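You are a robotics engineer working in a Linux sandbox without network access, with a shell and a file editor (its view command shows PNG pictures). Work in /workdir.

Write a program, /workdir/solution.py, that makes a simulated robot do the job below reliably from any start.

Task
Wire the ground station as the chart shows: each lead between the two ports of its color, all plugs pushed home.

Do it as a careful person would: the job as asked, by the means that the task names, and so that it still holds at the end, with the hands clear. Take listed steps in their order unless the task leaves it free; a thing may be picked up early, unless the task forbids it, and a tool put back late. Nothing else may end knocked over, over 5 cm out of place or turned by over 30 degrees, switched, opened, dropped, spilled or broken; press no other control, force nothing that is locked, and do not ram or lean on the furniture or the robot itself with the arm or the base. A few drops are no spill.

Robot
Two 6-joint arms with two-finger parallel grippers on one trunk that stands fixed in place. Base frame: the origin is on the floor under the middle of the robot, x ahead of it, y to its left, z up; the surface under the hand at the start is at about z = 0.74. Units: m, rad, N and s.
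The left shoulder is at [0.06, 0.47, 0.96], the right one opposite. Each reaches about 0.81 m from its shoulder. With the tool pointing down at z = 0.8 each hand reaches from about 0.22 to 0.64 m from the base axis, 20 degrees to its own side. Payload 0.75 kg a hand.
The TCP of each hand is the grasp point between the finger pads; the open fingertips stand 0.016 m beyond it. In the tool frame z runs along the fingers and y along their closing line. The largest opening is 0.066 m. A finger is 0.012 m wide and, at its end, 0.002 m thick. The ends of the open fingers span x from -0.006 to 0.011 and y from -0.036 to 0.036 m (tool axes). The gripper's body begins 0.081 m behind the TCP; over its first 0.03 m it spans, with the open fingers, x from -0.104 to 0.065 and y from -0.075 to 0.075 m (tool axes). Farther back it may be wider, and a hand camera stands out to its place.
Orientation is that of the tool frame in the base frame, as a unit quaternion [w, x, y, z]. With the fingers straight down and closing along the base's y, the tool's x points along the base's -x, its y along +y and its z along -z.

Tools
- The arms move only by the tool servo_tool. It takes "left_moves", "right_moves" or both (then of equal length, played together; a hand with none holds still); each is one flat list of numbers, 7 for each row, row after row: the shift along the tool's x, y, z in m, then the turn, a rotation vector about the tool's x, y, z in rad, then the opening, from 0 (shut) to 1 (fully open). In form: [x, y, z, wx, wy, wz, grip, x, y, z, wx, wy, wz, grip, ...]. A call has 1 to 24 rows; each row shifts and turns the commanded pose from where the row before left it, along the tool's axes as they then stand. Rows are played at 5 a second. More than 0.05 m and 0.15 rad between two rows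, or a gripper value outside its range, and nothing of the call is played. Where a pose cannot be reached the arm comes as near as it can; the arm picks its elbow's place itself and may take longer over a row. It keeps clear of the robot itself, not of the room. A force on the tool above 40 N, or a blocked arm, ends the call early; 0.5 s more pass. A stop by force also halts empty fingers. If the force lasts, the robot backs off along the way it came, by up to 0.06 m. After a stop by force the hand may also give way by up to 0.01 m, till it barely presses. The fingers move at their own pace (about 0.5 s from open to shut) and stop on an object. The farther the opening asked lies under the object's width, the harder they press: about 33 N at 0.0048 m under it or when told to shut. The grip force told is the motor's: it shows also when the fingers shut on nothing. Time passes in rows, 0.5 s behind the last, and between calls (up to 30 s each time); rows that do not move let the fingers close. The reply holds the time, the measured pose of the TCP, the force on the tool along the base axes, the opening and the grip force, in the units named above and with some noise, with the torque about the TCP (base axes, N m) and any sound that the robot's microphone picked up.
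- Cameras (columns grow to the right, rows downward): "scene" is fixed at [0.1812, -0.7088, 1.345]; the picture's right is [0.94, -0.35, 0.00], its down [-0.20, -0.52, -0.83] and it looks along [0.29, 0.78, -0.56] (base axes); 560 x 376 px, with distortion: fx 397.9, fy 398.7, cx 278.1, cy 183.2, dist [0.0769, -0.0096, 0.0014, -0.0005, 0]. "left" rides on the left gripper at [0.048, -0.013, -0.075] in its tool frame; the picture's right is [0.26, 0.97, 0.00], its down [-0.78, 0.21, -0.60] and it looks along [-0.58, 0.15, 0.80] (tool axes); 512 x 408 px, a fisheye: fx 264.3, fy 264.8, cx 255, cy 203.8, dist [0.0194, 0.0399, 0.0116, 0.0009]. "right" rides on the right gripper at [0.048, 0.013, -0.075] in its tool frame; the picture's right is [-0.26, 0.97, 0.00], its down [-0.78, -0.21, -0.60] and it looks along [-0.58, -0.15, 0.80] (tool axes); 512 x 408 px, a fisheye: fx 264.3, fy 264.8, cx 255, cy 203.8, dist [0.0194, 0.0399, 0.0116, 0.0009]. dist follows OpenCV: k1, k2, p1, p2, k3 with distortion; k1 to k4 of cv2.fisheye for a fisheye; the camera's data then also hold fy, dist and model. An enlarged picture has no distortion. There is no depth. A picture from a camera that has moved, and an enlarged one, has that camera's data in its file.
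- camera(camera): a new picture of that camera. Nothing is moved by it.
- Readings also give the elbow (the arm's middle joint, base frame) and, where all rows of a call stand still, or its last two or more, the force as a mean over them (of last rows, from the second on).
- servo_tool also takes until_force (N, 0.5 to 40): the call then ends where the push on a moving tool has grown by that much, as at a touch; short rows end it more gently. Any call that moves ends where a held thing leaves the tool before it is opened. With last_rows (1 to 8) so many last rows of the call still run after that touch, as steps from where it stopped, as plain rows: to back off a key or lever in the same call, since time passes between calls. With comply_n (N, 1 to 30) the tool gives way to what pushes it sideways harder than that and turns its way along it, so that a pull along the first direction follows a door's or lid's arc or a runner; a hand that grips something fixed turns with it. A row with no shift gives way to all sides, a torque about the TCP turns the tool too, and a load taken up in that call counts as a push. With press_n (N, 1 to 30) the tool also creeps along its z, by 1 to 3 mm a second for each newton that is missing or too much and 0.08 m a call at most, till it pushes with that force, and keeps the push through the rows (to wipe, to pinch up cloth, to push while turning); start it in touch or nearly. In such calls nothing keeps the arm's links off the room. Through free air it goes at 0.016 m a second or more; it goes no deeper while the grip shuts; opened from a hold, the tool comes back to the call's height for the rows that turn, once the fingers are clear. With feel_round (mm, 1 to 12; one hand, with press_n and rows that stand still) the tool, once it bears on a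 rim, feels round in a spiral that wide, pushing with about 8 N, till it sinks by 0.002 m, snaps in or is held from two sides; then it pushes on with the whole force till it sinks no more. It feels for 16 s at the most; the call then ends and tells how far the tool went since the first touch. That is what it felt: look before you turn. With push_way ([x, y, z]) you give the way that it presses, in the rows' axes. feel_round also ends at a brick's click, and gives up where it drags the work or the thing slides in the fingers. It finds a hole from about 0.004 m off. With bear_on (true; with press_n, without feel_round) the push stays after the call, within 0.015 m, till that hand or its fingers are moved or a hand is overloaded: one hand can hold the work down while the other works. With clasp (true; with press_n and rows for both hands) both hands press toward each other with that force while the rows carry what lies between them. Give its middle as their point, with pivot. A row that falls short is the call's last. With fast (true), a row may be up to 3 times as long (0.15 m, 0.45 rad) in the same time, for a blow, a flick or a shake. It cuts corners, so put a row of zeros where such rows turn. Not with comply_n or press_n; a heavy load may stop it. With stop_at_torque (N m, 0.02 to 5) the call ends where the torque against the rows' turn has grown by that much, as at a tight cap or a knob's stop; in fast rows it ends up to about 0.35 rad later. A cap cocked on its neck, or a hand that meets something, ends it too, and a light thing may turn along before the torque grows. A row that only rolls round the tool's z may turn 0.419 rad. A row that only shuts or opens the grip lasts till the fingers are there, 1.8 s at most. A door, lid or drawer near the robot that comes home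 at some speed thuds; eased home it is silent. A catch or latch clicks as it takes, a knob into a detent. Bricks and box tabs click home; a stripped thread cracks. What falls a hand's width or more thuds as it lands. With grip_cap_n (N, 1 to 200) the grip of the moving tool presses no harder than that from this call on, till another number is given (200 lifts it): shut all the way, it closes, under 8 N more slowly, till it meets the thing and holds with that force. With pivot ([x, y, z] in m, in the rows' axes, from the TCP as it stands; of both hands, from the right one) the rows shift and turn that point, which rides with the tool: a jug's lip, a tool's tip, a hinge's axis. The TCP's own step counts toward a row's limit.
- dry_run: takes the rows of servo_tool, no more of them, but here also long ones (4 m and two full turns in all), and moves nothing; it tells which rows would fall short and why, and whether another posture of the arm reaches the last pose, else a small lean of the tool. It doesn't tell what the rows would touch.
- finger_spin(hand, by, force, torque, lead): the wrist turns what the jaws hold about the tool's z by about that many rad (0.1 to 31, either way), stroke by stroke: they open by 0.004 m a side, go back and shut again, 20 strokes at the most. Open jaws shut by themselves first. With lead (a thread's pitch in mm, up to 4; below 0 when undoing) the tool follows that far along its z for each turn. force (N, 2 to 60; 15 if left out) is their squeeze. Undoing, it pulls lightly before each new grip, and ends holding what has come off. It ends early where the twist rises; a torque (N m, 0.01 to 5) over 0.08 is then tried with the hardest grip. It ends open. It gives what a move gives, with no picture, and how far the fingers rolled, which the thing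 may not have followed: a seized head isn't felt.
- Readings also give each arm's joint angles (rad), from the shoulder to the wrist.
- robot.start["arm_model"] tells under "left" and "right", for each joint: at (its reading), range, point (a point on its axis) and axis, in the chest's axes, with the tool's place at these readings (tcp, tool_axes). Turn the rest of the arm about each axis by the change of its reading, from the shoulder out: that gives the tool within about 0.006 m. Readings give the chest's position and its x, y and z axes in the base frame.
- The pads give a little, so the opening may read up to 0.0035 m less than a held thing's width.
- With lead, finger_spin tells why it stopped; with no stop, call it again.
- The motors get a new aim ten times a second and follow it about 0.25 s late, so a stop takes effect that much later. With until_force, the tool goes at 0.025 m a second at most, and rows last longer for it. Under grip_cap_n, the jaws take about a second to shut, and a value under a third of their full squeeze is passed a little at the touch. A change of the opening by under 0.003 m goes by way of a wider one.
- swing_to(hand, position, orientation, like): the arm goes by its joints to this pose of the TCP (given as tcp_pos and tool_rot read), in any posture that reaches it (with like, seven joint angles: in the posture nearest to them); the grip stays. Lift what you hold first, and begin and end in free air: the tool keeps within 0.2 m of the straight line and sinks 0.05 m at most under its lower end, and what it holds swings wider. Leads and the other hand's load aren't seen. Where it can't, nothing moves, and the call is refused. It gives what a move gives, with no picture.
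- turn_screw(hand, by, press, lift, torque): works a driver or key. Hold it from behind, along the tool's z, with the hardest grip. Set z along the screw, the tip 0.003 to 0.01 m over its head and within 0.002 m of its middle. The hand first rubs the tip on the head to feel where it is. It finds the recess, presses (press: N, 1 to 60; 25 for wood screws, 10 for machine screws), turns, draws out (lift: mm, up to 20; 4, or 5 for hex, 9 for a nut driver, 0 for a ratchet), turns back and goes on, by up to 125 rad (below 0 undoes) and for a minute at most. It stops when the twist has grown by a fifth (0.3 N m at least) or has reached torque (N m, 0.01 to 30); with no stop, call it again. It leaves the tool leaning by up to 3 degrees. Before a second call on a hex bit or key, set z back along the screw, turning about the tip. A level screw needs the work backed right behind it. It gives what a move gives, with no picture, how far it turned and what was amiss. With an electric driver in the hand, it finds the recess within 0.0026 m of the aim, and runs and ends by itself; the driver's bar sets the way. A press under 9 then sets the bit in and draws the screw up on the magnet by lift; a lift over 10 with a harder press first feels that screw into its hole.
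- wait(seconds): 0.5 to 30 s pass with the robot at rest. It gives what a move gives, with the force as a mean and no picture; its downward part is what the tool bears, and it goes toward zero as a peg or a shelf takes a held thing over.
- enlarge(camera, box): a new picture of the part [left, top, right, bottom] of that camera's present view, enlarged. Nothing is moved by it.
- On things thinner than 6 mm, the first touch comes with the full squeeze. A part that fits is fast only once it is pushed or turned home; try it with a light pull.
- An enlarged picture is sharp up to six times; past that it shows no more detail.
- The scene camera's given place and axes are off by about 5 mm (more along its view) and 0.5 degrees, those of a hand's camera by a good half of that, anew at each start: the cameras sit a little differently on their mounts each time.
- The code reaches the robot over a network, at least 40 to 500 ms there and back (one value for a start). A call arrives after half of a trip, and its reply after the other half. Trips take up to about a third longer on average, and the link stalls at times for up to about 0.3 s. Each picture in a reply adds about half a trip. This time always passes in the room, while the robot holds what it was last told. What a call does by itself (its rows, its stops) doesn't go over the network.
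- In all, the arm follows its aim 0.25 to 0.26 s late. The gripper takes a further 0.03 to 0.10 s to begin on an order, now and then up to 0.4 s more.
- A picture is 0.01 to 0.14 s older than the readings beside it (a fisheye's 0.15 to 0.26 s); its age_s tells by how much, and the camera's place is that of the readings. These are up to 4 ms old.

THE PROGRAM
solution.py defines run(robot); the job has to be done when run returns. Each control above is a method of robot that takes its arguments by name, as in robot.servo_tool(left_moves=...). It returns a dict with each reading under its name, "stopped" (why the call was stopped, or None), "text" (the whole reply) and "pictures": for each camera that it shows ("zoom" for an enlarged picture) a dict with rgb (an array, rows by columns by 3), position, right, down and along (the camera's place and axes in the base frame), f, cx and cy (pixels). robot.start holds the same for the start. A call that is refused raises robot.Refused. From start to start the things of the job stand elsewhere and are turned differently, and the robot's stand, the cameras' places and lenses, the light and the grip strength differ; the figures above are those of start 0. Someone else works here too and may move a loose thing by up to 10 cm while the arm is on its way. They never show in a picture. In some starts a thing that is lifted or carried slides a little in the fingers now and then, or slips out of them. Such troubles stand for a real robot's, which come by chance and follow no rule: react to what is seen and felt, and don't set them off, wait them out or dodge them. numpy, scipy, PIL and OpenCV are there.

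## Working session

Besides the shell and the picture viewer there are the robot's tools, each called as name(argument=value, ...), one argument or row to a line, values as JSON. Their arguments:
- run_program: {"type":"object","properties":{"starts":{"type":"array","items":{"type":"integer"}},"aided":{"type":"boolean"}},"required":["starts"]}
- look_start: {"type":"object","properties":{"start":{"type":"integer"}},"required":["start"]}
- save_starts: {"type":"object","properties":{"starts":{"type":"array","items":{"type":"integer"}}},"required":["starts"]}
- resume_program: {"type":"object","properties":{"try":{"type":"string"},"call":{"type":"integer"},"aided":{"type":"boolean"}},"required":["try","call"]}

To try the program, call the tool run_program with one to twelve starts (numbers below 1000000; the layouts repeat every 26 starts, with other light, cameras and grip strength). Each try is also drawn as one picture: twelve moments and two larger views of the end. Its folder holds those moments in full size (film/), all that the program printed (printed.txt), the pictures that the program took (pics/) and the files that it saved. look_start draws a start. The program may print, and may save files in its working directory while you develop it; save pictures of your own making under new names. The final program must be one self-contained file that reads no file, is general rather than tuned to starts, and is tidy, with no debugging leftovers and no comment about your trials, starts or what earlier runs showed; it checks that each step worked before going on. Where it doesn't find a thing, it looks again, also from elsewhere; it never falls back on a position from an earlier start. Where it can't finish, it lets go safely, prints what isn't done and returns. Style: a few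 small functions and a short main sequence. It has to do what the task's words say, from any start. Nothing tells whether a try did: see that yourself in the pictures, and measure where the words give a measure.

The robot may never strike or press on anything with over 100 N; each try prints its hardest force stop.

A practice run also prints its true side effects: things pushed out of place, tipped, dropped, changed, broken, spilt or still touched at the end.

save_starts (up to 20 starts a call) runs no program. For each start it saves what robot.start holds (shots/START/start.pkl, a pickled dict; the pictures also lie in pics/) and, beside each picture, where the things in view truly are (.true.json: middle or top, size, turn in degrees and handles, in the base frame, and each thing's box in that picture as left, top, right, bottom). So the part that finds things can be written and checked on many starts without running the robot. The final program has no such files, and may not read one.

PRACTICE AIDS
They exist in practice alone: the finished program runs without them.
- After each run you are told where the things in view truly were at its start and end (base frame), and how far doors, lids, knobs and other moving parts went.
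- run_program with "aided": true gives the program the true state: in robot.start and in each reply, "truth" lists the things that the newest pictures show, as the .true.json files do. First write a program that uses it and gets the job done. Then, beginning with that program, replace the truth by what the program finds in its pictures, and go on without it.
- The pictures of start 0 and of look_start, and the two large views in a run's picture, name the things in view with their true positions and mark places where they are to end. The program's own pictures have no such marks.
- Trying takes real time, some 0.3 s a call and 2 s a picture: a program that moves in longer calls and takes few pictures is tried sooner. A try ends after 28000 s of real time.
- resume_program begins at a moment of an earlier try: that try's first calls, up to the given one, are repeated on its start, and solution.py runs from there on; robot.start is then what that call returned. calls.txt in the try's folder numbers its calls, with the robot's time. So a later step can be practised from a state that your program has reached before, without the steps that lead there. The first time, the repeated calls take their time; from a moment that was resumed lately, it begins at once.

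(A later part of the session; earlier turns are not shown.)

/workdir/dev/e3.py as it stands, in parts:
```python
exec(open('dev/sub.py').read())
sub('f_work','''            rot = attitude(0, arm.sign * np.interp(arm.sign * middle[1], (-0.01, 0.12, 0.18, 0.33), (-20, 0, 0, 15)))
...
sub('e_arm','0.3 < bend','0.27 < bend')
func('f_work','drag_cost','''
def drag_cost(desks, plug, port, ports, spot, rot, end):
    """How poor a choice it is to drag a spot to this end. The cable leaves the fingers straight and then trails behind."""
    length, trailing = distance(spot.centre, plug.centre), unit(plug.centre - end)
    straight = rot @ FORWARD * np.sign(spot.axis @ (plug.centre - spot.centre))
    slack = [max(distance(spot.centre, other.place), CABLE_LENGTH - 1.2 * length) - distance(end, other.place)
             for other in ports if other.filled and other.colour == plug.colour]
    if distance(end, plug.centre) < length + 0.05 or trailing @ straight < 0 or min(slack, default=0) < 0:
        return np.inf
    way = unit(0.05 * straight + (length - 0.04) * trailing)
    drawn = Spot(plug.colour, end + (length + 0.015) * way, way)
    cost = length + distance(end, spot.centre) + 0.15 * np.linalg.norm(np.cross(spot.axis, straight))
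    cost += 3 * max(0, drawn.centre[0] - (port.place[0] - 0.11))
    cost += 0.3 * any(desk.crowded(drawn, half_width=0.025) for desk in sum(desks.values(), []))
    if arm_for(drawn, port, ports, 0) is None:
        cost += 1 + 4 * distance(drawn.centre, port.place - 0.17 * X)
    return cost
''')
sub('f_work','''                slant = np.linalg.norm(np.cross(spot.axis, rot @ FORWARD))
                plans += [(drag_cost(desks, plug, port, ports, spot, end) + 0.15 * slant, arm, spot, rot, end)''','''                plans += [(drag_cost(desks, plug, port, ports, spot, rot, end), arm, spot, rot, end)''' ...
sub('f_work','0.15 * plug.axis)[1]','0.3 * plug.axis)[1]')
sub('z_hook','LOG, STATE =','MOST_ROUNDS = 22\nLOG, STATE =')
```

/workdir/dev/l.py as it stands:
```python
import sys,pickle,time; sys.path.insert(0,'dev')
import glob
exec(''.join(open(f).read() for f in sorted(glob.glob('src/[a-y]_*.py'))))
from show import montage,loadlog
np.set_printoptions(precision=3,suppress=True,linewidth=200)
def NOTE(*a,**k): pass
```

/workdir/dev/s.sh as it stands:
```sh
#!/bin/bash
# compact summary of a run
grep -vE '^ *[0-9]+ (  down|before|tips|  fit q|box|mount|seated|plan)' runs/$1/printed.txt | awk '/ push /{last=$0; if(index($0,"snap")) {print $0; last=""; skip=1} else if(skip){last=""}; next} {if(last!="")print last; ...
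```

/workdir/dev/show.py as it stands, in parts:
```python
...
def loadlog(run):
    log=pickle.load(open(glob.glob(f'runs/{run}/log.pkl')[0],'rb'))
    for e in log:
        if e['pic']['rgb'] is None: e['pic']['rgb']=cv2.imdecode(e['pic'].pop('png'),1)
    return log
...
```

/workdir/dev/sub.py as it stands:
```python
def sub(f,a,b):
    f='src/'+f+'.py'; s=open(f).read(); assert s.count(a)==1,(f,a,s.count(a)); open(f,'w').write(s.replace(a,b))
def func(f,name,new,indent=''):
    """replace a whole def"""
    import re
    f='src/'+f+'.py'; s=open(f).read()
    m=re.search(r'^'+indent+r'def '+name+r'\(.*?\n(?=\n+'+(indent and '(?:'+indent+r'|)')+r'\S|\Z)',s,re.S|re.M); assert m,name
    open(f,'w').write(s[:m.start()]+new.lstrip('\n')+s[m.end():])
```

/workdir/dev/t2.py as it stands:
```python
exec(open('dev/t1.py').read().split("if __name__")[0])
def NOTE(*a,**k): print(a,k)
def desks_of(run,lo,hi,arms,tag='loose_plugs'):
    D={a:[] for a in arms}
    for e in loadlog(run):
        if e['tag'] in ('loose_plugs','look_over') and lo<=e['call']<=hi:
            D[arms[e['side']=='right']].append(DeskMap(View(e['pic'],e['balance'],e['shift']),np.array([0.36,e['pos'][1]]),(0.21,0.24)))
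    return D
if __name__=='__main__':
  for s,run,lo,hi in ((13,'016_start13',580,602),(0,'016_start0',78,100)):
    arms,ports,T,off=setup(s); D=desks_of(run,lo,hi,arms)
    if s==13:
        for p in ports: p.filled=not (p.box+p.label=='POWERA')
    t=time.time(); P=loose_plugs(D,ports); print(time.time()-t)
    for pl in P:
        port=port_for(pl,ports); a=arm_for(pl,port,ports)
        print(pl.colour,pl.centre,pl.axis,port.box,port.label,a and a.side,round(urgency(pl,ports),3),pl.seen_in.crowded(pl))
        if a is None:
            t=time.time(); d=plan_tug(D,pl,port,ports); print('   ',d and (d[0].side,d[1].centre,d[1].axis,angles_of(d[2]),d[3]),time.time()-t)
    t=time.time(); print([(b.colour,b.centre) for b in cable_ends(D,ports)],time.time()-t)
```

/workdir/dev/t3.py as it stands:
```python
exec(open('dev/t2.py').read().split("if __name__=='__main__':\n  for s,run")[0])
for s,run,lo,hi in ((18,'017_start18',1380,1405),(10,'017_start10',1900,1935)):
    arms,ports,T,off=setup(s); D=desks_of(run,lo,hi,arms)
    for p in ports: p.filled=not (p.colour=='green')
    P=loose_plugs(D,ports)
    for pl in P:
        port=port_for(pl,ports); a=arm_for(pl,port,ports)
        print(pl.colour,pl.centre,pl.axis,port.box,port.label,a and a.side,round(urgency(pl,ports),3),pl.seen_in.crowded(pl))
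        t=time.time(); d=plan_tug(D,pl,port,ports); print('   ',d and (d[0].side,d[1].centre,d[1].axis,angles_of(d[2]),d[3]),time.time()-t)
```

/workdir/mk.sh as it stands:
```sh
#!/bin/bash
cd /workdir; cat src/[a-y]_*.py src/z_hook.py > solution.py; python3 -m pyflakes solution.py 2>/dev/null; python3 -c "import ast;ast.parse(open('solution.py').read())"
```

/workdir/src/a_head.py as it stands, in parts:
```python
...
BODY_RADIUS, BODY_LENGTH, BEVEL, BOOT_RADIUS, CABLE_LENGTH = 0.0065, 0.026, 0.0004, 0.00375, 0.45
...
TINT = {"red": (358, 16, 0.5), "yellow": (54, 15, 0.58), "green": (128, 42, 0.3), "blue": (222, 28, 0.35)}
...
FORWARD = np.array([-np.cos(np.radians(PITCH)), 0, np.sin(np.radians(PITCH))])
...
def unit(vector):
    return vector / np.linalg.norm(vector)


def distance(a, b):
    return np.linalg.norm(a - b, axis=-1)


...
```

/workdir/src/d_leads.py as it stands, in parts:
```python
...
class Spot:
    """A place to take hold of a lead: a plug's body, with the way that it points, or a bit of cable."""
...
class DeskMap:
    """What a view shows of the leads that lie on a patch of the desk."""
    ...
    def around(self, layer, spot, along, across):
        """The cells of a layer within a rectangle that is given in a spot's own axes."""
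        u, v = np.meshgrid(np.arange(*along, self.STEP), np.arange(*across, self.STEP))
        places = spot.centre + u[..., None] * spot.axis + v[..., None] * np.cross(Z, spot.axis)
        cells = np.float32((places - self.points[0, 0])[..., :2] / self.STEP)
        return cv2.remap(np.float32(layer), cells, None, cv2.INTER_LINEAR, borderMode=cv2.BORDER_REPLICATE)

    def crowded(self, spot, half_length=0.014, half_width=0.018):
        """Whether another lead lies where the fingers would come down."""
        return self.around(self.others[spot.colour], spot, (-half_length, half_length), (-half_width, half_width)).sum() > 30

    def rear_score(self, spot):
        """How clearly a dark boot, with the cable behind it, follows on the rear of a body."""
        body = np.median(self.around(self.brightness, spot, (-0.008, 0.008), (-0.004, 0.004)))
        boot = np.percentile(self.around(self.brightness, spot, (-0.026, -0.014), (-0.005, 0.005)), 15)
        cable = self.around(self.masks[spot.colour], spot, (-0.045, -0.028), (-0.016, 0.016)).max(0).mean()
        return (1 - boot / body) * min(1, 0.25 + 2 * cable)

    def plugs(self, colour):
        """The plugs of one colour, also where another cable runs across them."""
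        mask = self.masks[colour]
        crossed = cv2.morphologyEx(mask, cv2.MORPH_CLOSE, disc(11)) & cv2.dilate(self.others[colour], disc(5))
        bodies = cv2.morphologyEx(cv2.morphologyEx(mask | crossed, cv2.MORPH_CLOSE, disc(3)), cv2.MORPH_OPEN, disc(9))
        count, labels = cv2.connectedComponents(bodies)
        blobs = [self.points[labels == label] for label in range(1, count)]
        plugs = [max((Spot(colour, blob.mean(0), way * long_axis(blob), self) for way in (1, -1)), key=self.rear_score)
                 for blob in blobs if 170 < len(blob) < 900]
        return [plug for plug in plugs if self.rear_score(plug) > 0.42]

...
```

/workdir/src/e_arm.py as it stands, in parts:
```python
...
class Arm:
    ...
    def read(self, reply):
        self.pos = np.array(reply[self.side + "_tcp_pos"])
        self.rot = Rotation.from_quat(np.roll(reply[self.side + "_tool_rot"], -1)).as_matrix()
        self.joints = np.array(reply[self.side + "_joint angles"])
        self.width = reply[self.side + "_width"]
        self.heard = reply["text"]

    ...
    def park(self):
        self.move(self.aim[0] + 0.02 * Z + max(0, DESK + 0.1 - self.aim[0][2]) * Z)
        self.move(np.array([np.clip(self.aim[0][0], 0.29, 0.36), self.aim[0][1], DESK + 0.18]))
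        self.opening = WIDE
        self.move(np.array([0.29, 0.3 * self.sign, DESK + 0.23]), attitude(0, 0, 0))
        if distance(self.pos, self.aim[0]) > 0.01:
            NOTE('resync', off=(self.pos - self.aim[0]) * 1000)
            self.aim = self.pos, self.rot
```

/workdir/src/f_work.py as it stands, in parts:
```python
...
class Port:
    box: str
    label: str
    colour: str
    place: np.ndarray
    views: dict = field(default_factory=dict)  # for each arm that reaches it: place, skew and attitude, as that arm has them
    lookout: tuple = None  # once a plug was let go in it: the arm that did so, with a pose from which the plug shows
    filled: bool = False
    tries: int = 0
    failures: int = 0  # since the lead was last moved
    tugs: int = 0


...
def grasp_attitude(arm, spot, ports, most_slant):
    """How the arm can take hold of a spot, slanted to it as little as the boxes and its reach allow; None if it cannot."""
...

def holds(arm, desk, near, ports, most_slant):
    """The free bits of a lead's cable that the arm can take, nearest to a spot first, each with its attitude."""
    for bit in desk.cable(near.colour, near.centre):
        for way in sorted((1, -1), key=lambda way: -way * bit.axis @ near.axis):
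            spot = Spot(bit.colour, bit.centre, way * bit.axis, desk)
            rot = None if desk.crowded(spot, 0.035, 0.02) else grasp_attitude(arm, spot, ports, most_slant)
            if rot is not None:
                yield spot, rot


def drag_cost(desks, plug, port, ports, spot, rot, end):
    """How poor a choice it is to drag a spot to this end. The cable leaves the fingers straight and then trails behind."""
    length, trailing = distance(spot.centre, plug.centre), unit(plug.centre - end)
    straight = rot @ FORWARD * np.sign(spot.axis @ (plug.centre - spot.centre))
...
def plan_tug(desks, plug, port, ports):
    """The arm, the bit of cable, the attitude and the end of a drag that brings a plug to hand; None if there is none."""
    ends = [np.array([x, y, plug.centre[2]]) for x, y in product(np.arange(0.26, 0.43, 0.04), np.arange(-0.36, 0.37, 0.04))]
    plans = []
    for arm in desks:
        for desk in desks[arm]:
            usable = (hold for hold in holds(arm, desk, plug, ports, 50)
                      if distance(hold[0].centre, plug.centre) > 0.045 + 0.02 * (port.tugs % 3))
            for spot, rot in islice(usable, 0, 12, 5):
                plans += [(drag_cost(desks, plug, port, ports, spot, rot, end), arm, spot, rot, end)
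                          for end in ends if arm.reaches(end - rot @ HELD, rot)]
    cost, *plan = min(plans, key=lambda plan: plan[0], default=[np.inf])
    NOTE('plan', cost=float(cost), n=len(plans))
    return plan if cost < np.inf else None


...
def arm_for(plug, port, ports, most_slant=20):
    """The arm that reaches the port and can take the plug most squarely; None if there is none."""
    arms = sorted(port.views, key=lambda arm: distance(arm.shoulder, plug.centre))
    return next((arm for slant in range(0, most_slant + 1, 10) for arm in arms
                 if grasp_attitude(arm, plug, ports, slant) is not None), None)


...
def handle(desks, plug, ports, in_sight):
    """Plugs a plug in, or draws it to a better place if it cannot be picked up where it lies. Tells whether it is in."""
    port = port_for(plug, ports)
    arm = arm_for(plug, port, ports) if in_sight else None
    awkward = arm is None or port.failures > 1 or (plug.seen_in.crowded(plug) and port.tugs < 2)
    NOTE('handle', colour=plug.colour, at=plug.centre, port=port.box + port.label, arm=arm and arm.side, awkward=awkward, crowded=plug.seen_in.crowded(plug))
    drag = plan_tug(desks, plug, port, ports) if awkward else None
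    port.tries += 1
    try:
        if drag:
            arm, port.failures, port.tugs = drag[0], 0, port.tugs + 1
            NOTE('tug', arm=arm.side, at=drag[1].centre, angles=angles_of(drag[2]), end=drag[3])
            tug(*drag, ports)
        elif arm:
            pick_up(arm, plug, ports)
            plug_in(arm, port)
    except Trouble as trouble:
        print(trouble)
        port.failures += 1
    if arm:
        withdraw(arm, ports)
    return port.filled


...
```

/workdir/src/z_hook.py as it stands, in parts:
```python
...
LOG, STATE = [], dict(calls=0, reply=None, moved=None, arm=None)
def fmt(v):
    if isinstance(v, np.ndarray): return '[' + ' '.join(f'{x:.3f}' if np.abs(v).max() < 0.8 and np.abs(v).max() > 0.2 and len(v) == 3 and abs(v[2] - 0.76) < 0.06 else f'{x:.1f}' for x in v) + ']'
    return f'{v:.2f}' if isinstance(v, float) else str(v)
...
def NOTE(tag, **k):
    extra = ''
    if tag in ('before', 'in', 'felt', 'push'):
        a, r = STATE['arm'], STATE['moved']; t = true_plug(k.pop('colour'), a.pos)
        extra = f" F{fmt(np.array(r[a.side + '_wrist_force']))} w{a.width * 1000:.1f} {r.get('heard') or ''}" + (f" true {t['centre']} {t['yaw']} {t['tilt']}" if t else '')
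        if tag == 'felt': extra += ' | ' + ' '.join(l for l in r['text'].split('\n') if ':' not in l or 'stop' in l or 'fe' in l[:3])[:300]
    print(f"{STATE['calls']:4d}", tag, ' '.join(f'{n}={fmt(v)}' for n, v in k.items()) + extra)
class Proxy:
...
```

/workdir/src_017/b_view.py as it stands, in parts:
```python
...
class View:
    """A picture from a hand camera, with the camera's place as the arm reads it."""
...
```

View /workdir/v/g.png

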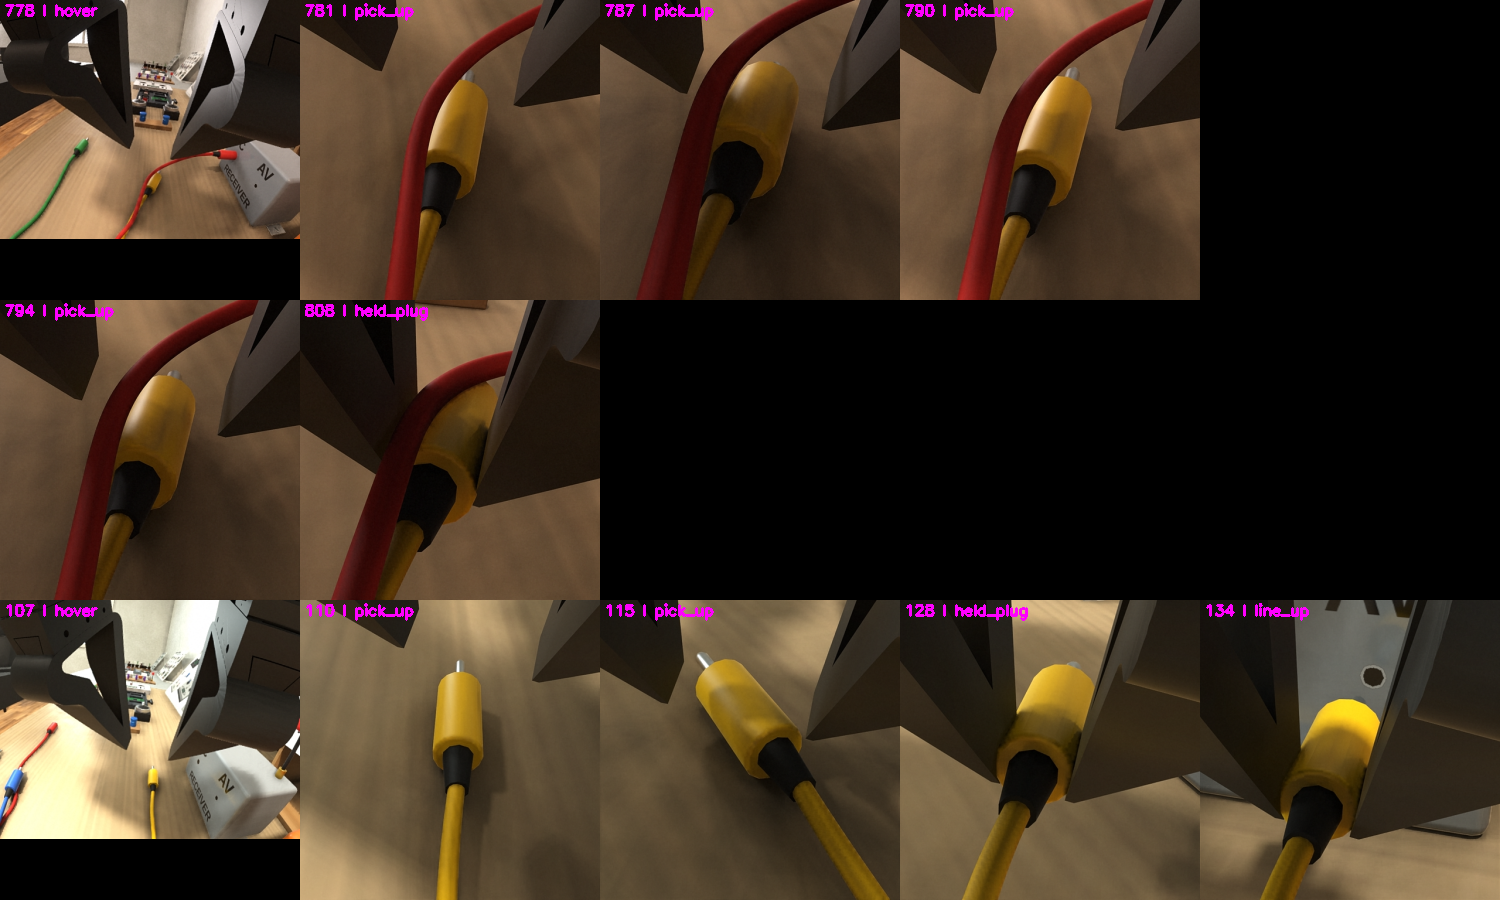

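```bash
cd /workdir && cat > dev/e4.py <<'E'
exec(open('dev/sub.py').read())
sub('d_leads','''    def plugs(self, colour):''','''    def is_plug(self, spot):
        """Whether a spot has a boot and a thinner cable behind it, and no cable running on ahead."""
        cable, body, ahead = (np.median(self.around(self.masks[spot.colour], spot, along, (-0.012, 0.012)).sum(0))
                              for along in ((-0.044, -0.028), (-0.008, 0.008), (0.02, 0.04)))
        return self.rear_score(spot) > 0.42 and body > 1.3 * cable and ahead < 2

    def plugs(self, colour):''')
sub('d_leads','if self.rear_score(plug) > 0.42]','if self.is_plug(plug)]')
sub('e_arm','self.aim[0]) > 0.01:','self.aim[0]) > 0.025:')
sub('f_work','''    tugs: int = 0
''','''    tugs: list = field(default_factory=list)  # the places where the lead was taken to be moved
''')
func('f_work','holds','''
def holds(arm, desk, near, ports, most_slant):
    """The free bits of a cable that lie on the desk and that the arm can take, nearest to a spot first, with attitudes."""
    for bit in desk.cable(near.colour, near.centre):
        raised = any(port.filled and port.colour == bit.colour and distance(port.place, bit.centre) < 0.17 for port in ports)
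        if raised or desk.crowded(bit, 0.035, 0.02):
            continue
        for way in sorted((1, -1), key=lambda way: -way * bit.axis @ near.axis):
            spot = Spot(bit.colour, bit.centre, way * bit.axis, desk)
            rot = grasp_attitude(arm, spot, ports, most_slant)
            if rot is not None:
                yield spot, rot
''')
func('f_work','drag_cost','''
def drag_cost(desks, plug, port, ports, spot, rot, end):
    """How poor a choice it is to drag a spot to this end. The cable leaves the fingers straight and then trails behind."""
    length, trailing = distance(spot.centre, plug.centre), unit(plug.centre - end)
    directness = spot.axis @ unit(plug.centre - spot.centre)
    straight = np.sign(directness) * rot @ FORWARD
    rest = CABLE_LENGTH - 1.2 * length if abs(directness) > 0.7 else 0
    taut = any(distance(end, other.place) > max(distance(spot.centre, other.place), rest)
               for other in ports if other.filled and other.colour == plug.colour)
    if taut or trailing @ straight < 0 or distance(end, plug.centre) < length + 0.05:
        return np.inf
    way = unit(0.05 * straight + (length - 0.04) * trailing)
    drawn = Spot(plug.colour, end + (length + 0.015) * way, way)
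    cost = length + distance(end, spot.centre) + 0.15 * np.linalg.norm(np.cross(spot.axis, straight))
    cost += 0.5 * (1 - abs(directness)) + 0.3 * sum(distance(spot.centre, place) < 0.02 for place in port.tugs)
    cost += 0.3 * any(desk.crowded(drawn, half_width=0.025) for desk in sum(desks.values(), []))
    cost += 3 * max(0, drawn.centre[0] - (port.place[0] - 0.11))
    if arm_for(drawn, port, ports, 0) is None:
        cost += 1 + 4 * distance(drawn.centre, port.place - 0.17 * X)
    return cost
''')
sub('f_work','''            usable = (hold for hold in holds(arm, desk, plug, ports, 50)
                      if distance(hold[0].centre, plug.centre) > 0.045 + 0.02 * (port.tugs % 3))
            for spot, rot in islice(usable, 0, 12, 5):''','''            usable = (hold for hold in holds(arm, desk, plug, ports, 50) if distance(hold[0].centre, plug.centre) > 0.045)
            for spot, rot in islice(usable, 0, 22, 7):''')
sub('f_work','port.tugs < 2','len(port.tugs) < 2')
sub('f_work','''            arm, port.failures, port.tugs = drag[0], 0, port.tugs + 1
''','''            arm, port.failures = drag[0], 0
            port.tugs.append(drag[1].centre)
''')
sub('z_hook','''    print(f"{STATE['calls']:4d}", tag, ' '.join(f'{n}={fmt(v)}' for n, v in k.items()) + extra)''','''    _print(f"{STATE['calls']:4d}", tag, ' '.join(f'{n}={fmt(v)}' for n, v in k.items()) + extra, file=NOTES, flush=True)
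NOTES, _print = open('notes.txt', 'w'), print
def print(*a):
    _print(*a, file=NOTES, flush=True)
    if str(a[0]).startswith(('All', 'Not')): _print(*a)''')
E
python3 dev/e4.py; python3 dev/t3.py; python3 dev/t2.py; ./mk.sh; sed -i 's#runs/$1/printed.txt#$(ls runs/$1/notes.txt runs/$1/printed.txt 2>/dev/null | head -1)#' dev/s.sh
cat > dev/r8.py <<'E'
# recall of the loose plugs per round
exec(open('dev/l.py').read())
old=lambda self,s: self.rear_score(s)>0.42
new=DeskMap.is_plug; n=0; lost=0
for run in sys.argv[1:]:
    for e in loadlog(run):
        if e['tag'] not in('look_over','hover'): continue
        v=View(e['pic'],e['balance'],e['shift']); d=DeskMap(v,np.array([0.36,e['pos'][1]]),(0.21,0.24))
        for c in TINT:
            T=[np.array(t['centre']) for t in e['truth'] if t['name']==c+' plug' and t['centre'][2]<0.76]
            DeskMap.is_plug=old
            for p in d.plugs(c):
                true=any(distance(t,p.centre)<0.04 for t in T); n+=true
                if true and not new(d,p): print(run,e['call'],e['tag'],c,p.centre)
print(n)
E
python3 dev/r8.py 021_start{18,14,7,21}
```

```text
green [0.228 0.13  0.746] [-0.027  1.    -0.   ] RECORDER OUT None 0.078 False
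('plan',) {'cost': 0.34541835369496, 'n': 437}
    ('left', array([0.232, 0.033, 0.746]), array([ 0.004, -1.   , -0.   ]), array([-129.775,    0.   ,   30.   ]), array([ 0.38 , -0.   ,  0.746])) 0.2511277198791504
green [ 0.223 -0.342  0.746] [-0.069 -0.998 -0.   ] MONITOR AV None 0.223 False
('plan',) {'cost': 0.20947976915569094, 'n': 489}
    ('right', array([ 0.226, -0.296,  0.746]), array([-0.026,  1.   , -0.   ]), array([131.465,   0.   ,  30.   ]), array([ 0.26 , -0.24 ,  0.746])) 0.46715712547302246
0.10227751731872559
red [ 0.382 -0.214  0.746] [-0.1   -0.995  0.   ] POWER A None 0.342 True
('plan',) {'cost': 0.3081241193498516, 'n': 660}
    ('right', array([ 0.382, -0.078,  0.746]), array([-0.085,  0.996,  0.   ]), array([94.869,  0.   , 30.   ]), array([0.26 , 0.04 , 0.746])) 0.3320894241333008
[('red', array([ 0.382, -0.226,  0.747]))] 0.04166293144226074
0.09265565872192383
green [ 0.27  -0.183  0.746] [-0.12  -0.993  0.   ] MONITOR AV right 0.27 False
green [0.305 0.298 0.746] [ 0.09   0.996 -0.   ] RECORDER OUT None 0.155 False
('plan',) {'cost': 0.22454344018643344, 'n': 802}
    ('left', array([0.297, 0.213, 0.746]), array([0.03, 1.  , 0.  ]), array([88.303,  0.   , 30.   ]), array([0.26 , 0.08 , 0.746])) 0.6144285202026367
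blue [ 0.313 -0.274  0.746] [-0.101 -0.995 -0.   ] MONITOR DC right 0.313 False
blue [0.326 0.209 0.746] [0.028 1.    0.   ] POWER B left 0.326 False
yellow [0.414 0.238 0.747] [-0.041  0.999 -0.   ] RECEIVER AV left 0.414 False
red [ 0.377 -0.096  0.747] [-0.062 -0.998  0.   ] POWER A left 0.377 False
yellow [ 0.473 -0.243  0.747] [ 0.06  -0.998  0.   ] RECORDER IN None 0.473 False
('plan',) {'cost': 0.1874039314336141, 'n': 881}
    ('right', array([ 0.46 , -0.199,  0.746]), array([ 0.08 , -0.997,  0.   ]), array([-65.409,   0.   ,  30.   ]), array([ 0.38 , -0.2  ,  0.747])) 1.089991569519043
red [0.48  0.357 0.747] [0.074 0.997 0.   ] RECEIVER DC None 0.48 False
('plan',) {'cost': 0.19948213957326338, 'n': 845}
    ('left', array([0.477, 0.309, 0.746]), array([0.18 , 0.984, 0.   ]), array([59.633,  0.   , 30.   ]), array([0.38 , 0.32 , 0.747])) 0.8239765167236328
[('green', array([0.311, 0.307, 0.747])), ('red', array([ 0.364, -0.082,  0.746])), ('blue', array([ 0.316, -0.276,  0.746])), ('yellow', array([ 0.471, -0.217,  0.746]))] 0.16556739807128906
709
```

run_program(
  starts=[28,29,32,35,37,41,42,43,45,48,49,50],
  aided=true,
)

```text
start 28: the program ran to its end; ended at 1087 s after 1018 calls; force stops 0; side effects: none; picture: runs/022_start28/film.png
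truly, at the start (base frame, m): red lead middle [0.405, 0.127, 0.743]; red plug middle [0.343, 0.366, 0.746], turned -170.0 degrees; red plug middle [0.467, -0.113, 0.746], turned -166.0 degrees; blue lead middle [0.349, 0.118, 0.744]; blue plug middle [0.392, 0.361, 0.746], turned 175.0 degrees; blue plug middle [0.304, -0.124, 0.746], turned 172.0 degrees; yellow lead middle [0.357, 0.024, 0.744]; yellow plug middle [0.403, 0.269, 0.746], turned 170.0 degrees; yellow plug middle [0.332, -0.224, 0.746], turned -179.0 degrees; green lead middle [0.355, -0.002, 0.743]; green plug middle [0.334, 0.244, 0.746], turned 175.0 degrees; green plug middle [0.375, -0.247, 0.746], turned 180.0 degrees; blue stick end middle [0.395, 0.465, 0.759], turned -90.0 degrees; blue stick end middle [0.445, 0.465, 0.759], turned -90.0 degrees; wiring chart middle [0.707, -0.016, 0.923], turned -92.0 degrees; peg block middle [0.42, 0.465, 0.747], turned -90.0 degrees
truly, at the end (base frame, m): red lead middle [0.403, 0.211, 0.756]; red plug middle [0.517, 0.32, 0.78], turned 83.0 degrees; red plug middle [0.517, 0.165, 0.78], turned -91.0 degrees; blue lead middle [0.405, -0.02, 0.762]; blue plug middle [0.517, 0.105, 0.78], turned 91.0 degrees; blue plug middle [0.517, -0.16, 0.78], turned -91.0 degrees; yellow lead middle [0.399, 0.137, 0.759]; yellow plug middle [0.519, 0.26, 0.78], turned 91.0 degrees; yellow plug middle [0.519, 0.01, 0.78], turned -79.0 degrees; green lead middle [0.392, -0.132, 0.758]; green plug middle [0.519, -0.05, 0.78], turned 89.0 degrees; green plug middle [0.519, -0.22, 0.78], turned -89.0 degrees; blue stick end middle [0.395, 0.465, 0.759], turned -90.0 degrees; peg block middle [0.42, 0.465, 0.747], turned -90.0 degrees; stick gimbal middle [0.38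, 0.535, 0.762], turned -90.0 degrees; stick gimbal middle [0.465, 0.535, 0.762], turned -90.0 degrees
All eight plugs are home.

start 29: the program ran to its end; ended at 919 s after 859 calls; force stops 0; side effects: none; picture: runs/022_start29/film.png
truly, at the start (base frame, m): red lead middle [0.407, 0.164, 0.743]; red plug middle [0.45, 0.408, 0.746], turned 170.0 degrees; red plug middle [0.367, -0.08, 0.746], turned 173.0 degrees; blue lead middle [0.358, 0.017, 0.743]; blue plug middle [0.34, 0.264, 0.746], turned -175.0 degrees; blue plug middle [0.379, -0.23, 0.746], turned -175.0 degrees; yellow lead middle [0.461, 0.065, 0.743]; yellow plug middle [0.473, 0.315, 0.746], turned 177.0 degrees; yellow plug middle [0.446, -0.184, 0.746], turned 177.0 degrees; green lead middle [0.302, 0.118, 0.743]; green plug middle [0.315, 0.368, 0.746], turned 177.0 degrees; green plug middle [0.289, -0.132, 0.746], turned 177.0 degrees; blue stick end middle [0.395, 0.465, 0.759], turned -90.0 degrees; blue stick end middle [0.445, 0.465, 0.759], turned -90.0 degrees; peg block middle [0.42, 0.465, 0.747], turned -90.0 degrees; wiring chart middle [0.711, 0.212, 0.923], turned -82.0 degrees
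truly, at the end (base frame, m): red lead middle [0.416, 0.2, 0.762]; red plug middle [0.517, 0.32, 0.78], turned 89.0 degrees; red plug middle [0.517, 0.166, 0.78], turned -92.0 degrees; blue lead middle [0.409, -0.015, 0.756]; blue plug middle [0.517, 0.106, 0.78], turned 88.0 degrees; blue plug middle [0.517, -0.16, 0.78], turned -89.0 degrees; yellow lead middle [0.4, 0.133, 0.756]; yellow plug middle [0.519, 0.26, 0.78], turned 91.0 degrees; yellow plug middle [0.519, 0.01, 0.78], turned -89.0 degrees; green lead middle [0.392, -0.134, 0.759]; green plug middle [0.519, -0.05, 0.78], turned 86.0 degrees; green plug middle [0.519, -0.22, 0.78], turned -89.0 degrees; blue stick end middle [0.395, 0.465, 0.759], turned -90.0 degrees; peg block middle [0.42, 0.465, 0.747], turned -90.0 degrees; blue stick end middle [0.445, 0.465, 0.759], turned -90.0 degrees; stick gimbal middle [0.38, 0.535, 0.762], turned -90.0 degrees
All eight plugs are home.

start 32: the program ran to its end; ended at 862 s after 871 calls; force stops 0; side effects: none; picture: runs/022_start32/film.png
truly, at the start (base frame, m): red lead middle [0.427, 0.108, 0.743]; red plug middle [0.481, 0.35, 0.746], turned 167.0 degrees; red plug middle [0.372, -0.133, 0.746], turned 167.0 degrees; blue lead middle [0.346, 0.107, 0.743]; blue plug middle [0.362, 0.354, 0.746], turned 177.0 degrees; blue plug middle [0.332, -0.14, 0.746], turned 177.0 degrees; yellow lead middle [0.442, -0.004, 0.743]; yellow plug middle [0.498, 0.24, 0.746], turned 167.0 degrees; yellow plug middle [0.384, -0.247, 0.746], turned 167.0 degrees; green lead middle [0.277, 0.079, 0.743]; green plug middle [0.281, 0.329, 0.746], turned 179.0 degrees; green plug middle [0.272, -0.171, 0.746], turned 179.0 degrees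; blue stick end middle [0.395, 0.465, 0.759], turned -90.0 degrees; blue stick end middle [0.445, 0.465, 0.759], turned -90.0 degrees; peg block middle [0.42, 0.465, 0.747], turned -90.0 degrees; stick gimbal middle [0.38, 0.535, 0.762], turned -90.0 degrees
truly, at the end (base frame, m): red lead middle [0.404, 0.229, 0.755]; red plug middle [0.517, 0.32, 0.78], turned 90.0 degrees; red plug middle [0.517, 0.165, 0.78], turned 91.0 degrees; blue lead middle [0.423, 0.006, 0.755]; blue plug middle [0.517, 0.105, 0.78], turned 90.0 degrees; blue plug middle [0.517, -0.16, 0.78], turned -88.0 degrees; yellow lead middle [0.418, 0.16, 0.757]; yellow plug middle [0.519, 0.26, 0.78], turned 91.0 degrees; yellow plug middle [0.519, 0.01, 0.78], turned -88.0 degrees; green lead middle [0.392, -0.133, 0.759]; green plug middle [0.519, -0.05, 0.78], turned 87.0 degrees; green plug middle [0.519, -0.22, 0.78], turned -89.0 degrees; blue stick end middle [0.395, 0.465, 0.759], turned -90.0 degrees; peg block middle [0.42, 0.465, 0.747], turned -90.0 degrees; blue stick end middle [0.445, 0.465, 0.759], turned -90.0 degrees; stick gimbal middle [0.38, 0.535, 0.762], turned -90.0 degrees
All eight plugs are home.

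start 35: the program ran to its end; ended at 1596 s after 1544 calls; force stops 0; side effects: none; picture: runs/022_start35/film.png
truly, at the start (base frame, m): red lead middle [0.403, 0.082, 0.744]; red plug middle [0.364, 0.327, 0.746], turned -173.0 degrees; red plug middle [0.468, -0.157, 0.746], turned -161.0 degrees; blue lead middle [0.258, 0.094, 0.743]; blue plug middle [0.236, 0.34, 0.746], turned -178.0 degrees; blue plug middle [0.281, -0.152, 0.746], turned -178.0 degrees; yellow lead middle [0.443, 0.028, 0.743]; yellow plug middle [0.49, 0.273, 0.746], turned 171.0 degrees; yellow plug middle [0.395, -0.218, 0.746], turned 175.0 degrees; green lead middle [0.248, 0.01, 0.744]; green plug middle [0.284, 0.254, 0.746], turned 166.0 degrees; green plug middle [0.251, -0.237, 0.746], turned -175.0 degrees; blue stick end middle [0.395, 0.415, 0.759], turned -90.0 degrees; blue stick end middle [0.445, 0.415, 0.759], turned -90.0 degrees; peg block middle [0.42, 0.415, 0.747], turned -90.0 degrees; stick gimbal middle [0.38, 0.485, 0.762], turned -90.0 degrees
truly, at the end (base frame, m): red lead middle [0.396, 0.171, 0.759]; red plug middle [0.517, 0.27, 0.78], turned 88.0 degrees; red plug middle [0.517, 0.115, 0.78], turned -88.0 degrees; blue lead middle [0.405, -0.078, 0.756]; blue plug middle [0.517, 0.055, 0.78], turned 89.0 degrees; blue plug middle [0.516, -0.21, 0.78], turned -92.0 degrees; yellow lead middle [0.399, 0.086, 0.758]; yellow plug middle [0.519, 0.21, 0.78], turned 91.0 degrees; yellow plug middle [0.519, -0.04, 0.78], turned -94.0 degrees; green lead middle [0.393, -0.178, 0.761]; green plug middle [0.519, -0.1, 0.78], turned 86.0 degrees; green plug middle [0.519, -0.27, 0.78], turned -90.0 degrees; blue stick end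 middle [0.395, 0.415, 0.759], turned -90.0 degrees; peg block middle [0.42, 0.415, 0.747], turned -90.0 degrees; blue stick end middle [0.445, 0.415, 0.759], turned -90.0 degrees; stick gimbal middle [0.38, 0.485, 0.762], turned -90.0 degrees
All eight plugs are home.

start 37: the program ran to its end; ended at 1516 s after 1342 calls; force stops 0; side effects: none; picture: runs/022_start37/film.png
truly, at the start (base frame, m): red lead middle [0.366, 0.033, 0.744]; red plug middle [0.369, 0.281, 0.746], turned -180.0 degrees; red plug middle [0.377, -0.214, 0.746], turned -177.0 degrees; blue lead middle [0.366, 0.103, 0.743]; blue plug middle [0.34, 0.349, 0.746], turned -177.0 degrees; blue plug middle [0.392, -0.144, 0.746], turned -174.0 degrees; yellow lead middle [0.474, 0.074, 0.743]; yellow plug middle [0.5, 0.323, 0.746], turned 174.0 degrees; yellow plug middle [0.446, -0.174, 0.746], turned 174.0 degrees; green lead middle [0.3, -0.05, 0.743]; green plug middle [0.274, 0.199, 0.746], turned -174.0 degrees; green plug middle [0.325, -0.298, 0.746], turned -174.0 degrees; blue stick end middle [0.395, 0.415, 0.759], turned -90.0 degrees; blue stick end middle [0.445, 0.415, 0.759], turned -90.0 degrees; peg block middle [0.42, 0.415, 0.747], turned -90.0 degrees; wiring chart middle [0.73, 0.114, 0.923], turned -83.0 degrees
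truly, at the end (base frame, m): red lead middle [0.394, 0.177, 0.758]; red plug middle [0.517, 0.27, 0.78], turned 88.0 degrees; red plug middle [0.517, 0.115, 0.78], turned -90.0 degrees; blue lead middle [0.405, -0.09, 0.761]; blue plug middle [0.517, 0.055, 0.78], turned 91.0 degrees; blue plug middle [0.517, -0.21, 0.78], turned -88.0 degrees; yellow lead middle [0.399, 0.082, 0.759]; yellow plug middle [0.519, 0.21, 0.78], turned 90.0 degrees; yellow plug middle [0.519, -0.04, 0.78], turned -88.0 degrees; green lead middle [0.399, -0.158, 0.759]; green plug middle [0.519, -0.1, 0.78], turned 91.0 degrees; green plug middle [0.519, -0.27, 0.78], turned -89.0 degrees; blue stick end middle [0.395, 0.415, 0.759], turned -90.0 degrees; peg block middle [0.42, 0.415, 0.747], turned -90.0 degrees; blue stick end middle [0.445, 0.415, 0.759], turned -90.0 degrees; stick gimbal middle [0.38, 0.485, 0.762], turned -90.0 degrees
All eight plugs are home.

start 41: the program ran to its end; ended at 1299 s after 1002 calls; force stops 0; side effects: none; picture: runs/022_start41/film.png
truly, at the start (base frame, m): red lead middle [0.336, 0.199, 0.743]; red plug middle [0.287, 0.442, 0.746], turned -169.0 degrees; red plug middle [0.385, -0.044, 0.746], turned -169.0 degrees; blue lead middle [0.313, 0.033, 0.743]; blue plug middle [0.306, 0.281, 0.746], turned -178.0 degrees; blue plug middle [0.322, -0.214, 0.746], turned -178.0 degrees; yellow lead middle [0.442, 0.032, 0.743]; yellow plug middle [0.49, 0.277, 0.746], turned 169.0 degrees; yellow plug middle [0.392, -0.213, 0.746], turned 169.0 degrees; green lead middle [0.237, 0.116, 0.743]; green plug middle [0.233, 0.366, 0.746], turned -179.0 degrees; green plug middle [0.24, -0.134, 0.746], turned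 -179.0 degrees; blue stick end middle [0.395, 0.465, 0.759], turned -90.0 degrees; blue stick end middle [0.445, 0.465, 0.759], turned -90.0 degrees; peg block middle [0.42, 0.465, 0.747], turned -90.0 degrees; wiring chart middle [0.711, -0.037, 0.923], turned -97.0 degrees
truly, at the end (base frame, m): red lead middle [0.392, 0.232, 0.759]; red plug middle [0.517, 0.32, 0.78], turned 85.0 degrees; red plug middle [0.517, 0.165, 0.78], turned -91.0 degrees; blue lead middle [0.404, -0.024, 0.758]; blue plug middle [0.517, 0.105, 0.78], turned 88.0 degrees; blue plug middle [0.517, -0.16, 0.78], turned -91.0 degrees; yellow lead middle [0.4, 0.136, 0.757]; yellow plug middle [0.519, 0.26, 0.78], turned 91.0 degrees; yellow plug middle [0.519, 0.01, 0.78], turned -92.0 degrees; green lead middle [0.391, -0.133, 0.762]; green plug middle [0.519, -0.05, 0.78], turned 89.0 degrees; green plug middle [0.519, -0.22, 0.78], turned 90.0 degrees; blue stick end middle [0.395, 0.465, 0.759], turned -90.0 degrees; peg block middle [0.42, 0.465, 0.747], turned -90.0 degrees; blue stick end middle [0.445, 0.465, 0.759], turned -90.0 degrees; stick gimbal middle [0.38, 0.535, 0.762], turned -90.0 degrees
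All eight plugs are home.

start 42: the program ran to its end; ended at 919 s after 861 calls; force stops 0; side effects: none; picture: runs/022_start42/film.png
truly, at the start (base frame, m): red lead middle [0.35, 0.16, 0.743]; red plug middle [0.333, 0.407, 0.746], turned -176.0 degrees; red plug middle [0.368, -0.087, 0.746], turned -176.0 degrees; blue lead middle [0.328, 0.044, 0.743]; blue plug middle [0.296, 0.29, 0.746], turned -172.0 degrees; blue plug middle [0.363, -0.201, 0.746], turned -172.0 degrees; yellow lead middle [0.414, 0.151, 0.743]; yellow plug middle [0.401, 0.401, 0.746], turned -177.0 degrees; yellow plug middle [0.424, -0.099, 0.746], turned -177.0 degrees; green lead middle [0.271, 0.223, 0.743]; green plug middle [0.281, 0.473, 0.746], turned 178.0 degrees; green plug middle [0.262, -0.027, 0.746], turned 178.0 degrees; blue stick end middle [0.395, 0.515, 0.759], turned -90.0 degrees; blue stick end middle [0.445, 0.515, 0.759], turned -90.0 degrees; peg block middle [0.42, 0.515, 0.747], turned -90.0 degrees; stick gimbal middle [0.38, 0.585, 0.762], turned -90.0 degrees
truly, at the end (base frame, m): red lead middle [0.395, 0.274, 0.761]; red plug middle [0.517, 0.37, 0.78], turned 81.0 degrees; red plug middle [0.517, 0.215, 0.78], turned -90.0 degrees; blue lead middle [0.405, 0.02, 0.757]; blue plug middle [0.517, 0.155, 0.78], turned 91.0 degrees; blue plug middle [0.517, -0.11, 0.78], turned -89.0 degrees; yellow lead middle [0.4, 0.186, 0.757]; yellow plug middle [0.519, 0.31, 0.78], turned 86.0 degrees; yellow plug middle [0.519, 0.06, 0.78], turned -90.0 degrees; green lead middle [0.393, -0.078, 0.758]; green plug middle [0.519, 0.0, 0.78], turned 90.0 degrees; green plug middle [0.519, -0.17, 0.78], turned -90.0 degrees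; blue stick end middle [0.395, 0.515, 0.759], turned -90.0 degrees; wire guard middle [0.363, -0.6, 0.833], turned -90.0 degrees; peg block middle [0.42, 0.515, 0.747], turned -90.0 degrees; blue stick end middle [0.445, 0.515, 0.759], turned -90.0 degrees
All eight plugs are home.

start 43: the program ran to its end; ended at 1318 s after 987 calls; force stops 0; side effects: none; picture: runs/022_start43/film.png
truly, at the start (base frame, m): red lead middle [0.43, 0.056, 0.743]; red plug middle [0.479, 0.281, 0.746], turned -167.0 degrees; red plug middle [0.374, -0.171, 0.746], turned -177.0 degrees; blue lead middle [0.354, 0.093, 0.743]; blue plug middle [0.394, 0.338, 0.746], turned 171.0 degrees; blue plug middle [0.317, -0.152, 0.746], turned 171.0 degrees; yellow lead middle [0.42, -0.013, 0.744]; yellow plug middle [0.426, 0.237, 0.746], turned 174.0 degrees; yellow plug middle [0.417, -0.263, 0.746], turned 179.0 degrees; green lead middle [0.275, 0.071, 0.743]; green plug middle [0.282, 0.321, 0.746], turned 179.0 degrees; green plug middle [0.269, -0.179, 0.746], turned 178.0 degrees; blue stick end middle [0.395, 0.415, 0.759], turned -90.0 degrees; blue stick end middle [0.445, 0.415, 0.759], turned -90.0 degrees; peg block middle [0.42, 0.415, 0.747], turned -90.0 degrees; stick gimbal middle [0.38, 0.485, 0.762], turned -90.0 degrees
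truly, at the end (base frame, m): red lead middle [0.399, 0.169, 0.756]; red plug middle [0.517, 0.27, 0.78], turned 91.0 degrees; red plug middle [0.517, 0.115, 0.78], turned -89.0 degrees; blue lead middle [0.428, -0.037, 0.76]; blue plug middle [0.517, 0.055, 0.78], turned 91.0 degrees; blue plug middle [0.517, -0.21, 0.78], turned -91.0 degrees; yellow lead middle [0.4, 0.088, 0.757]; yellow plug middle [0.519, 0.21, 0.78], turned 90.0 degrees; yellow plug middle [0.519, -0.04, 0.78], turned -89.0 degrees; green lead middle [0.392, -0.184, 0.759]; green plug middle [0.519, -0.1, 0.78], turned 89.0 degrees; green plug middle [0.519, -0.27, 0.78], turned -90.0 degrees; blue stick end middle [0.395, 0.415, 0.759], turned -90.0 degrees; peg block middle [0.42, 0.415, 0.747], turned -90.0 degrees; blue stick end middle [0.445, 0.415, 0.759], turned -90.0 degrees; stick gimbal middle [0.38, 0.485, 0.762], turned -90.0 degrees
All eight plugs are home.

start 45: the program ran to its end; ended at 1017 s after 1027 calls; force stops 0; side effects: rc tip0 tipped; rc tip1 tipped; rc tip0 was pushed out of place; rc tip1 was pushed out of place; picture: runs/022_start45/film.png
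truly, at the start (base frame, m): red lead middle [0.452, 0.066, 0.743]; red plug middle [0.418, 0.311, 0.746], turned -172.0 degrees; red plug middle [0.487, -0.179, 0.746], turned -172.0 degrees; blue lead middle [0.325, 0.032, 0.743]; blue plug middle [0.295, 0.274, 0.746], turned -170.0 degrees; blue plug middle [0.332, -0.212, 0.746], turned -175.0 degrees; yellow lead middle [0.384, 0.081, 0.743]; yellow plug middle [0.336, 0.326, 0.746], turned -169.0 degrees; yellow plug middle [0.43, -0.165, 0.746], turned -169.0 degrees; green lead middle [0.331, 0.008, 0.744]; green plug middle [0.261, 0.244, 0.746], turned -169.0 degrees; green plug middle [0.378, -0.232, 0.746], turned 179.0 degrees
truly, at the end (base frame, m): red lead middle [0.392, 0.191, 0.761]; red plug middle [0.517, 0.27, 0.78], turned -90.0 degrees; red plug middle [0.517, 0.115, 0.78], turned -90.0 degrees; blue lead middle [0.404, -0.079, 0.76]; blue plug middle [0.517, 0.055, 0.78], turned 87.0 degrees; blue plug middle [0.517, -0.21, 0.78], turned -87.0 degrees; yellow lead middle [0.399, 0.084, 0.76]; green lead middle [0.393, -0.183, 0.757]; green plug middle [0.519, -0.1, 0.78], turned 89.0 degrees; green plug middle [0.519, -0.27, 0.78], turned -89.0 degrees; blue stick end middle [0.378, 0.453, 0.747], turned 5.0 degrees; peg block middle [0.427, 0.42, 0.747], turned -90.0 degrees; blue stick end middle [0.458, 0.386, 0.749], turned 166.0 degrees; stick gimbal middle [0.38, 0.485, 0.762], turned -90.0 degrees; stick gimbal middle [0.465, 0.485, 0.762], turned -90.0 degrees; lithium cell middle [0.285, 0.578, 0.757], turned -90.0 degrees
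All eight plugs are home.

start 48: the program ran to its end; ended at 2224 s after 1820 calls; force stops 0; side effects: none; picture: runs/022_start48/film.png
truly, at the start (base frame, m): red lead middle [0.426, -0.017, 0.744]; red plug middle [0.488, 0.221, 0.746], turned 168.0 degrees; red plug middle [0.381, -0.257, 0.746], turned 175.0 degrees; blue lead middle [0.35, 0.108, 0.743]; blue plug middle [0.301, 0.349, 0.746], turned -172.0 degrees; blue plug middle [0.389, -0.134, 0.746], turned -174.0 degrees; yellow lead middle [0.437, 0.013, 0.743]; yellow plug middle [0.439, 0.262, 0.746], turned 177.0 degrees; yellow plug middle [0.443, -0.233, 0.746], turned 178.0 degrees; green lead middle [0.331, 0.175, 0.743]; green plug middle [0.331, 0.423, 0.746], turned -178.0 degrees; green plug middle [0.344, -0.073, 0.746], turned -172.0 degrees; blue stick end middle [0.395, 0.465, 0.759], turned -90.0 degrees; blue stick end middle [0.445, 0.465, 0.759], turned -90.0 degrees; peg block middle [0.42, 0.465, 0.747], turned -90.0 degrees; stick gimbal middle [0.38, 0.535, 0.762], turned -90.0 degrees
truly, at the end (base frame, m): red lead middle [0.474, 0.106, 0.781]; red plug middle [0.514, 0.317, 0.78], turned 94.0 degrees; red plug middle [0.45, 0.023, 0.766], turned -122.0 degrees; blue lead middle [0.404, -0.032, 0.757]; blue plug middle [0.517, 0.105, 0.78], turned 93.0 degrees; blue plug middle [0.517, -0.16, 0.78], turned -91.0 degrees; yellow lead middle [0.403, 0.127, 0.754]; yellow plug middle [0.519, 0.26, 0.78], turned 93.0 degrees; yellow plug middle [0.519, 0.01, 0.78], turned -87.0 degrees; green lead middle [0.401, -0.1, 0.76]; green plug middle [0.519, -0.049, 0.78], turned 88.0 degrees; green plug middle [0.519, -0.22, 0.78], turned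 -90.0 degrees; blue stick end middle [0.395, 0.465, 0.759], turned -90.0 degrees; peg block middle [0.42, 0.465, 0.747], turned -90.0 degrees; blue stick end middle [0.445, 0.465, 0.759], turned -90.0 degrees; stick gimbal middle [0.38, 0.535, 0.762], turned -90.0 degrees
Not plugged in: POWER A

start 49: the program ran to its end; ended at 1897 s after 1921 calls; force stops 0; side effects: none; picture: runs/022_start49/film.png
truly, at the start (base frame, m): red lead middle [0.371, 0.013, 0.743]; red plug middle [0.389, 0.26, 0.746], turned 176.0 degrees; red plug middle [0.353, -0.234, 0.746], turned 176.0 degrees; blue lead middle [0.41, 0.064, 0.743]; blue plug middle [0.425, 0.311, 0.746], turned 177.0 degrees; blue plug middle [0.398, -0.183, 0.746], turned 177.0 degrees; yellow lead middle [0.47, -0.028, 0.743]; yellow plug middle [0.444, 0.22, 0.746], turned -174.0 degrees; yellow plug middle [0.494, -0.277, 0.746], turned -174.0 degrees; green lead middle [0.309, 0.071, 0.743]; green plug middle [0.352, 0.318, 0.746], turned 170.0 degrees; green plug middle [0.265, -0.175, 0.746], turned 170.0 degrees; blue stick end middle [0.395, 0.415, 0.759], turned -90.0 degrees; blue stick end middle [0.445, 0.415, 0.759], turned -90.0 degrees; peg block middle [0.42, 0.415, 0.747], turned -90.0 degrees; wiring chart middle [0.697, 0.064, 0.923], turned -83.0 degrees
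truly, at the end (base frame, m): red lead middle [0.393, 0.18, 0.758]; red plug middle [0.517, 0.27, 0.78], turned 91.0 degrees; red plug middle [0.517, 0.115, 0.78], turned -87.0 degrees; blue lead middle [0.358, -0.105, 0.751]; blue plug middle [0.418, 0.035, 0.747], turned 108.0 degrees; blue plug middle [0.517, -0.21, 0.78], turned 91.0 degrees; yellow lead middle [0.404, 0.08, 0.758]; yellow plug middle [0.519, 0.21, 0.78], turned -90.0 degrees; yellow plug middle [0.519, -0.04, 0.78], turned 91.0 degrees; green lead middle [0.344, -0.142, 0.751]; green plug middle [0.298, 0.083, 0.746], turned 170.0 degrees; green plug middle [0.519, -0.27, 0.78], turned -91.0 degrees; blue stick end middle [0.395, 0.415, 0.759], turned -90.0 degrees; peg block middle [0.42, 0.415, 0.747], turned -90.0 degrees; blue stick end middle [0.445, 0.415, 0.759], turned -90.0 degrees; stick gimbal middle [0.38, 0.485, 0.762], turned -90.0 degrees
Not plugged in: POWER B, RECORDER OUT

start 50: the program ran to its end; ended at 1254 s after 1284 calls; force stops 0; side effects: none; picture: runs/022_start50/film.png
truly, at the start (base frame, m): red lead middle [0.35, 0.098, 0.743]; red plug middle [0.303, 0.341, 0.746], turned -169.0 degrees; red plug middle [0.396, -0.146, 0.746], turned -169.0 degrees; blue lead middle [0.301, -0.065, 0.743]; blue plug middle [0.325, 0.181, 0.746], turned 175.0 degrees; blue plug middle [0.28, -0.312, 0.746], turned 175.0 degrees; yellow lead middle [0.473, 0.05, 0.743]; yellow plug middle [0.495, 0.299, 0.746], turned 175.0 degrees; yellow plug middle [0.448, -0.198, 0.746], turned 175.0 degrees; green lead middle [0.245, 0.007, 0.743]; green plug middle [0.247, 0.257, 0.746], turned 180.0 degrees; green plug middle [0.243, -0.243, 0.746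], turned 180.0 degrees; blue stick end middle [0.395, 0.415, 0.759], turned -90.0 degrees; blue stick end middle [0.445, 0.415, 0.759], turned -90.0 degrees; peg block middle [0.42, 0.415, 0.747], turned -90.0 degrees
truly, at the end (base frame, m): red lead middle [0.393, 0.179, 0.76]; red plug middle [0.517, 0.27, 0.78], turned 89.0 degrees; red plug middle [0.517, 0.115, 0.78], turned -91.0 degrees; blue lead middle [0.404, -0.077, 0.758]; blue plug middle [0.517, 0.055, 0.779], turned 93.0 degrees; blue plug middle [0.517, -0.21, 0.78], turned -92.0 degrees; yellow lead middle [0.4, 0.084, 0.757]; yellow plug middle [0.519, 0.21, 0.78], turned 89.0 degrees; yellow plug middle [0.519, -0.04, 0.78], turned -89.0 degrees; green lead middle [0.392, -0.182, 0.758]; green plug middle [0.519, -0.1, 0.78], turned 88.0 degrees; green plug middle [0.519, -0.27, 0.78], turned -90.0 degrees; blue stick end middle [0.395, 0.415, 0.759], turned -90.0 degrees; peg block middle [0.42, 0.415, 0.747], turned -90.0 degrees; blue stick end middle [0.445, 0.415, 0.759], turned -90.0 degrees; stick gimbal middle [0.38, 0.485, 0.762], turned -90.0 degrees
All eight plugs are home.
```

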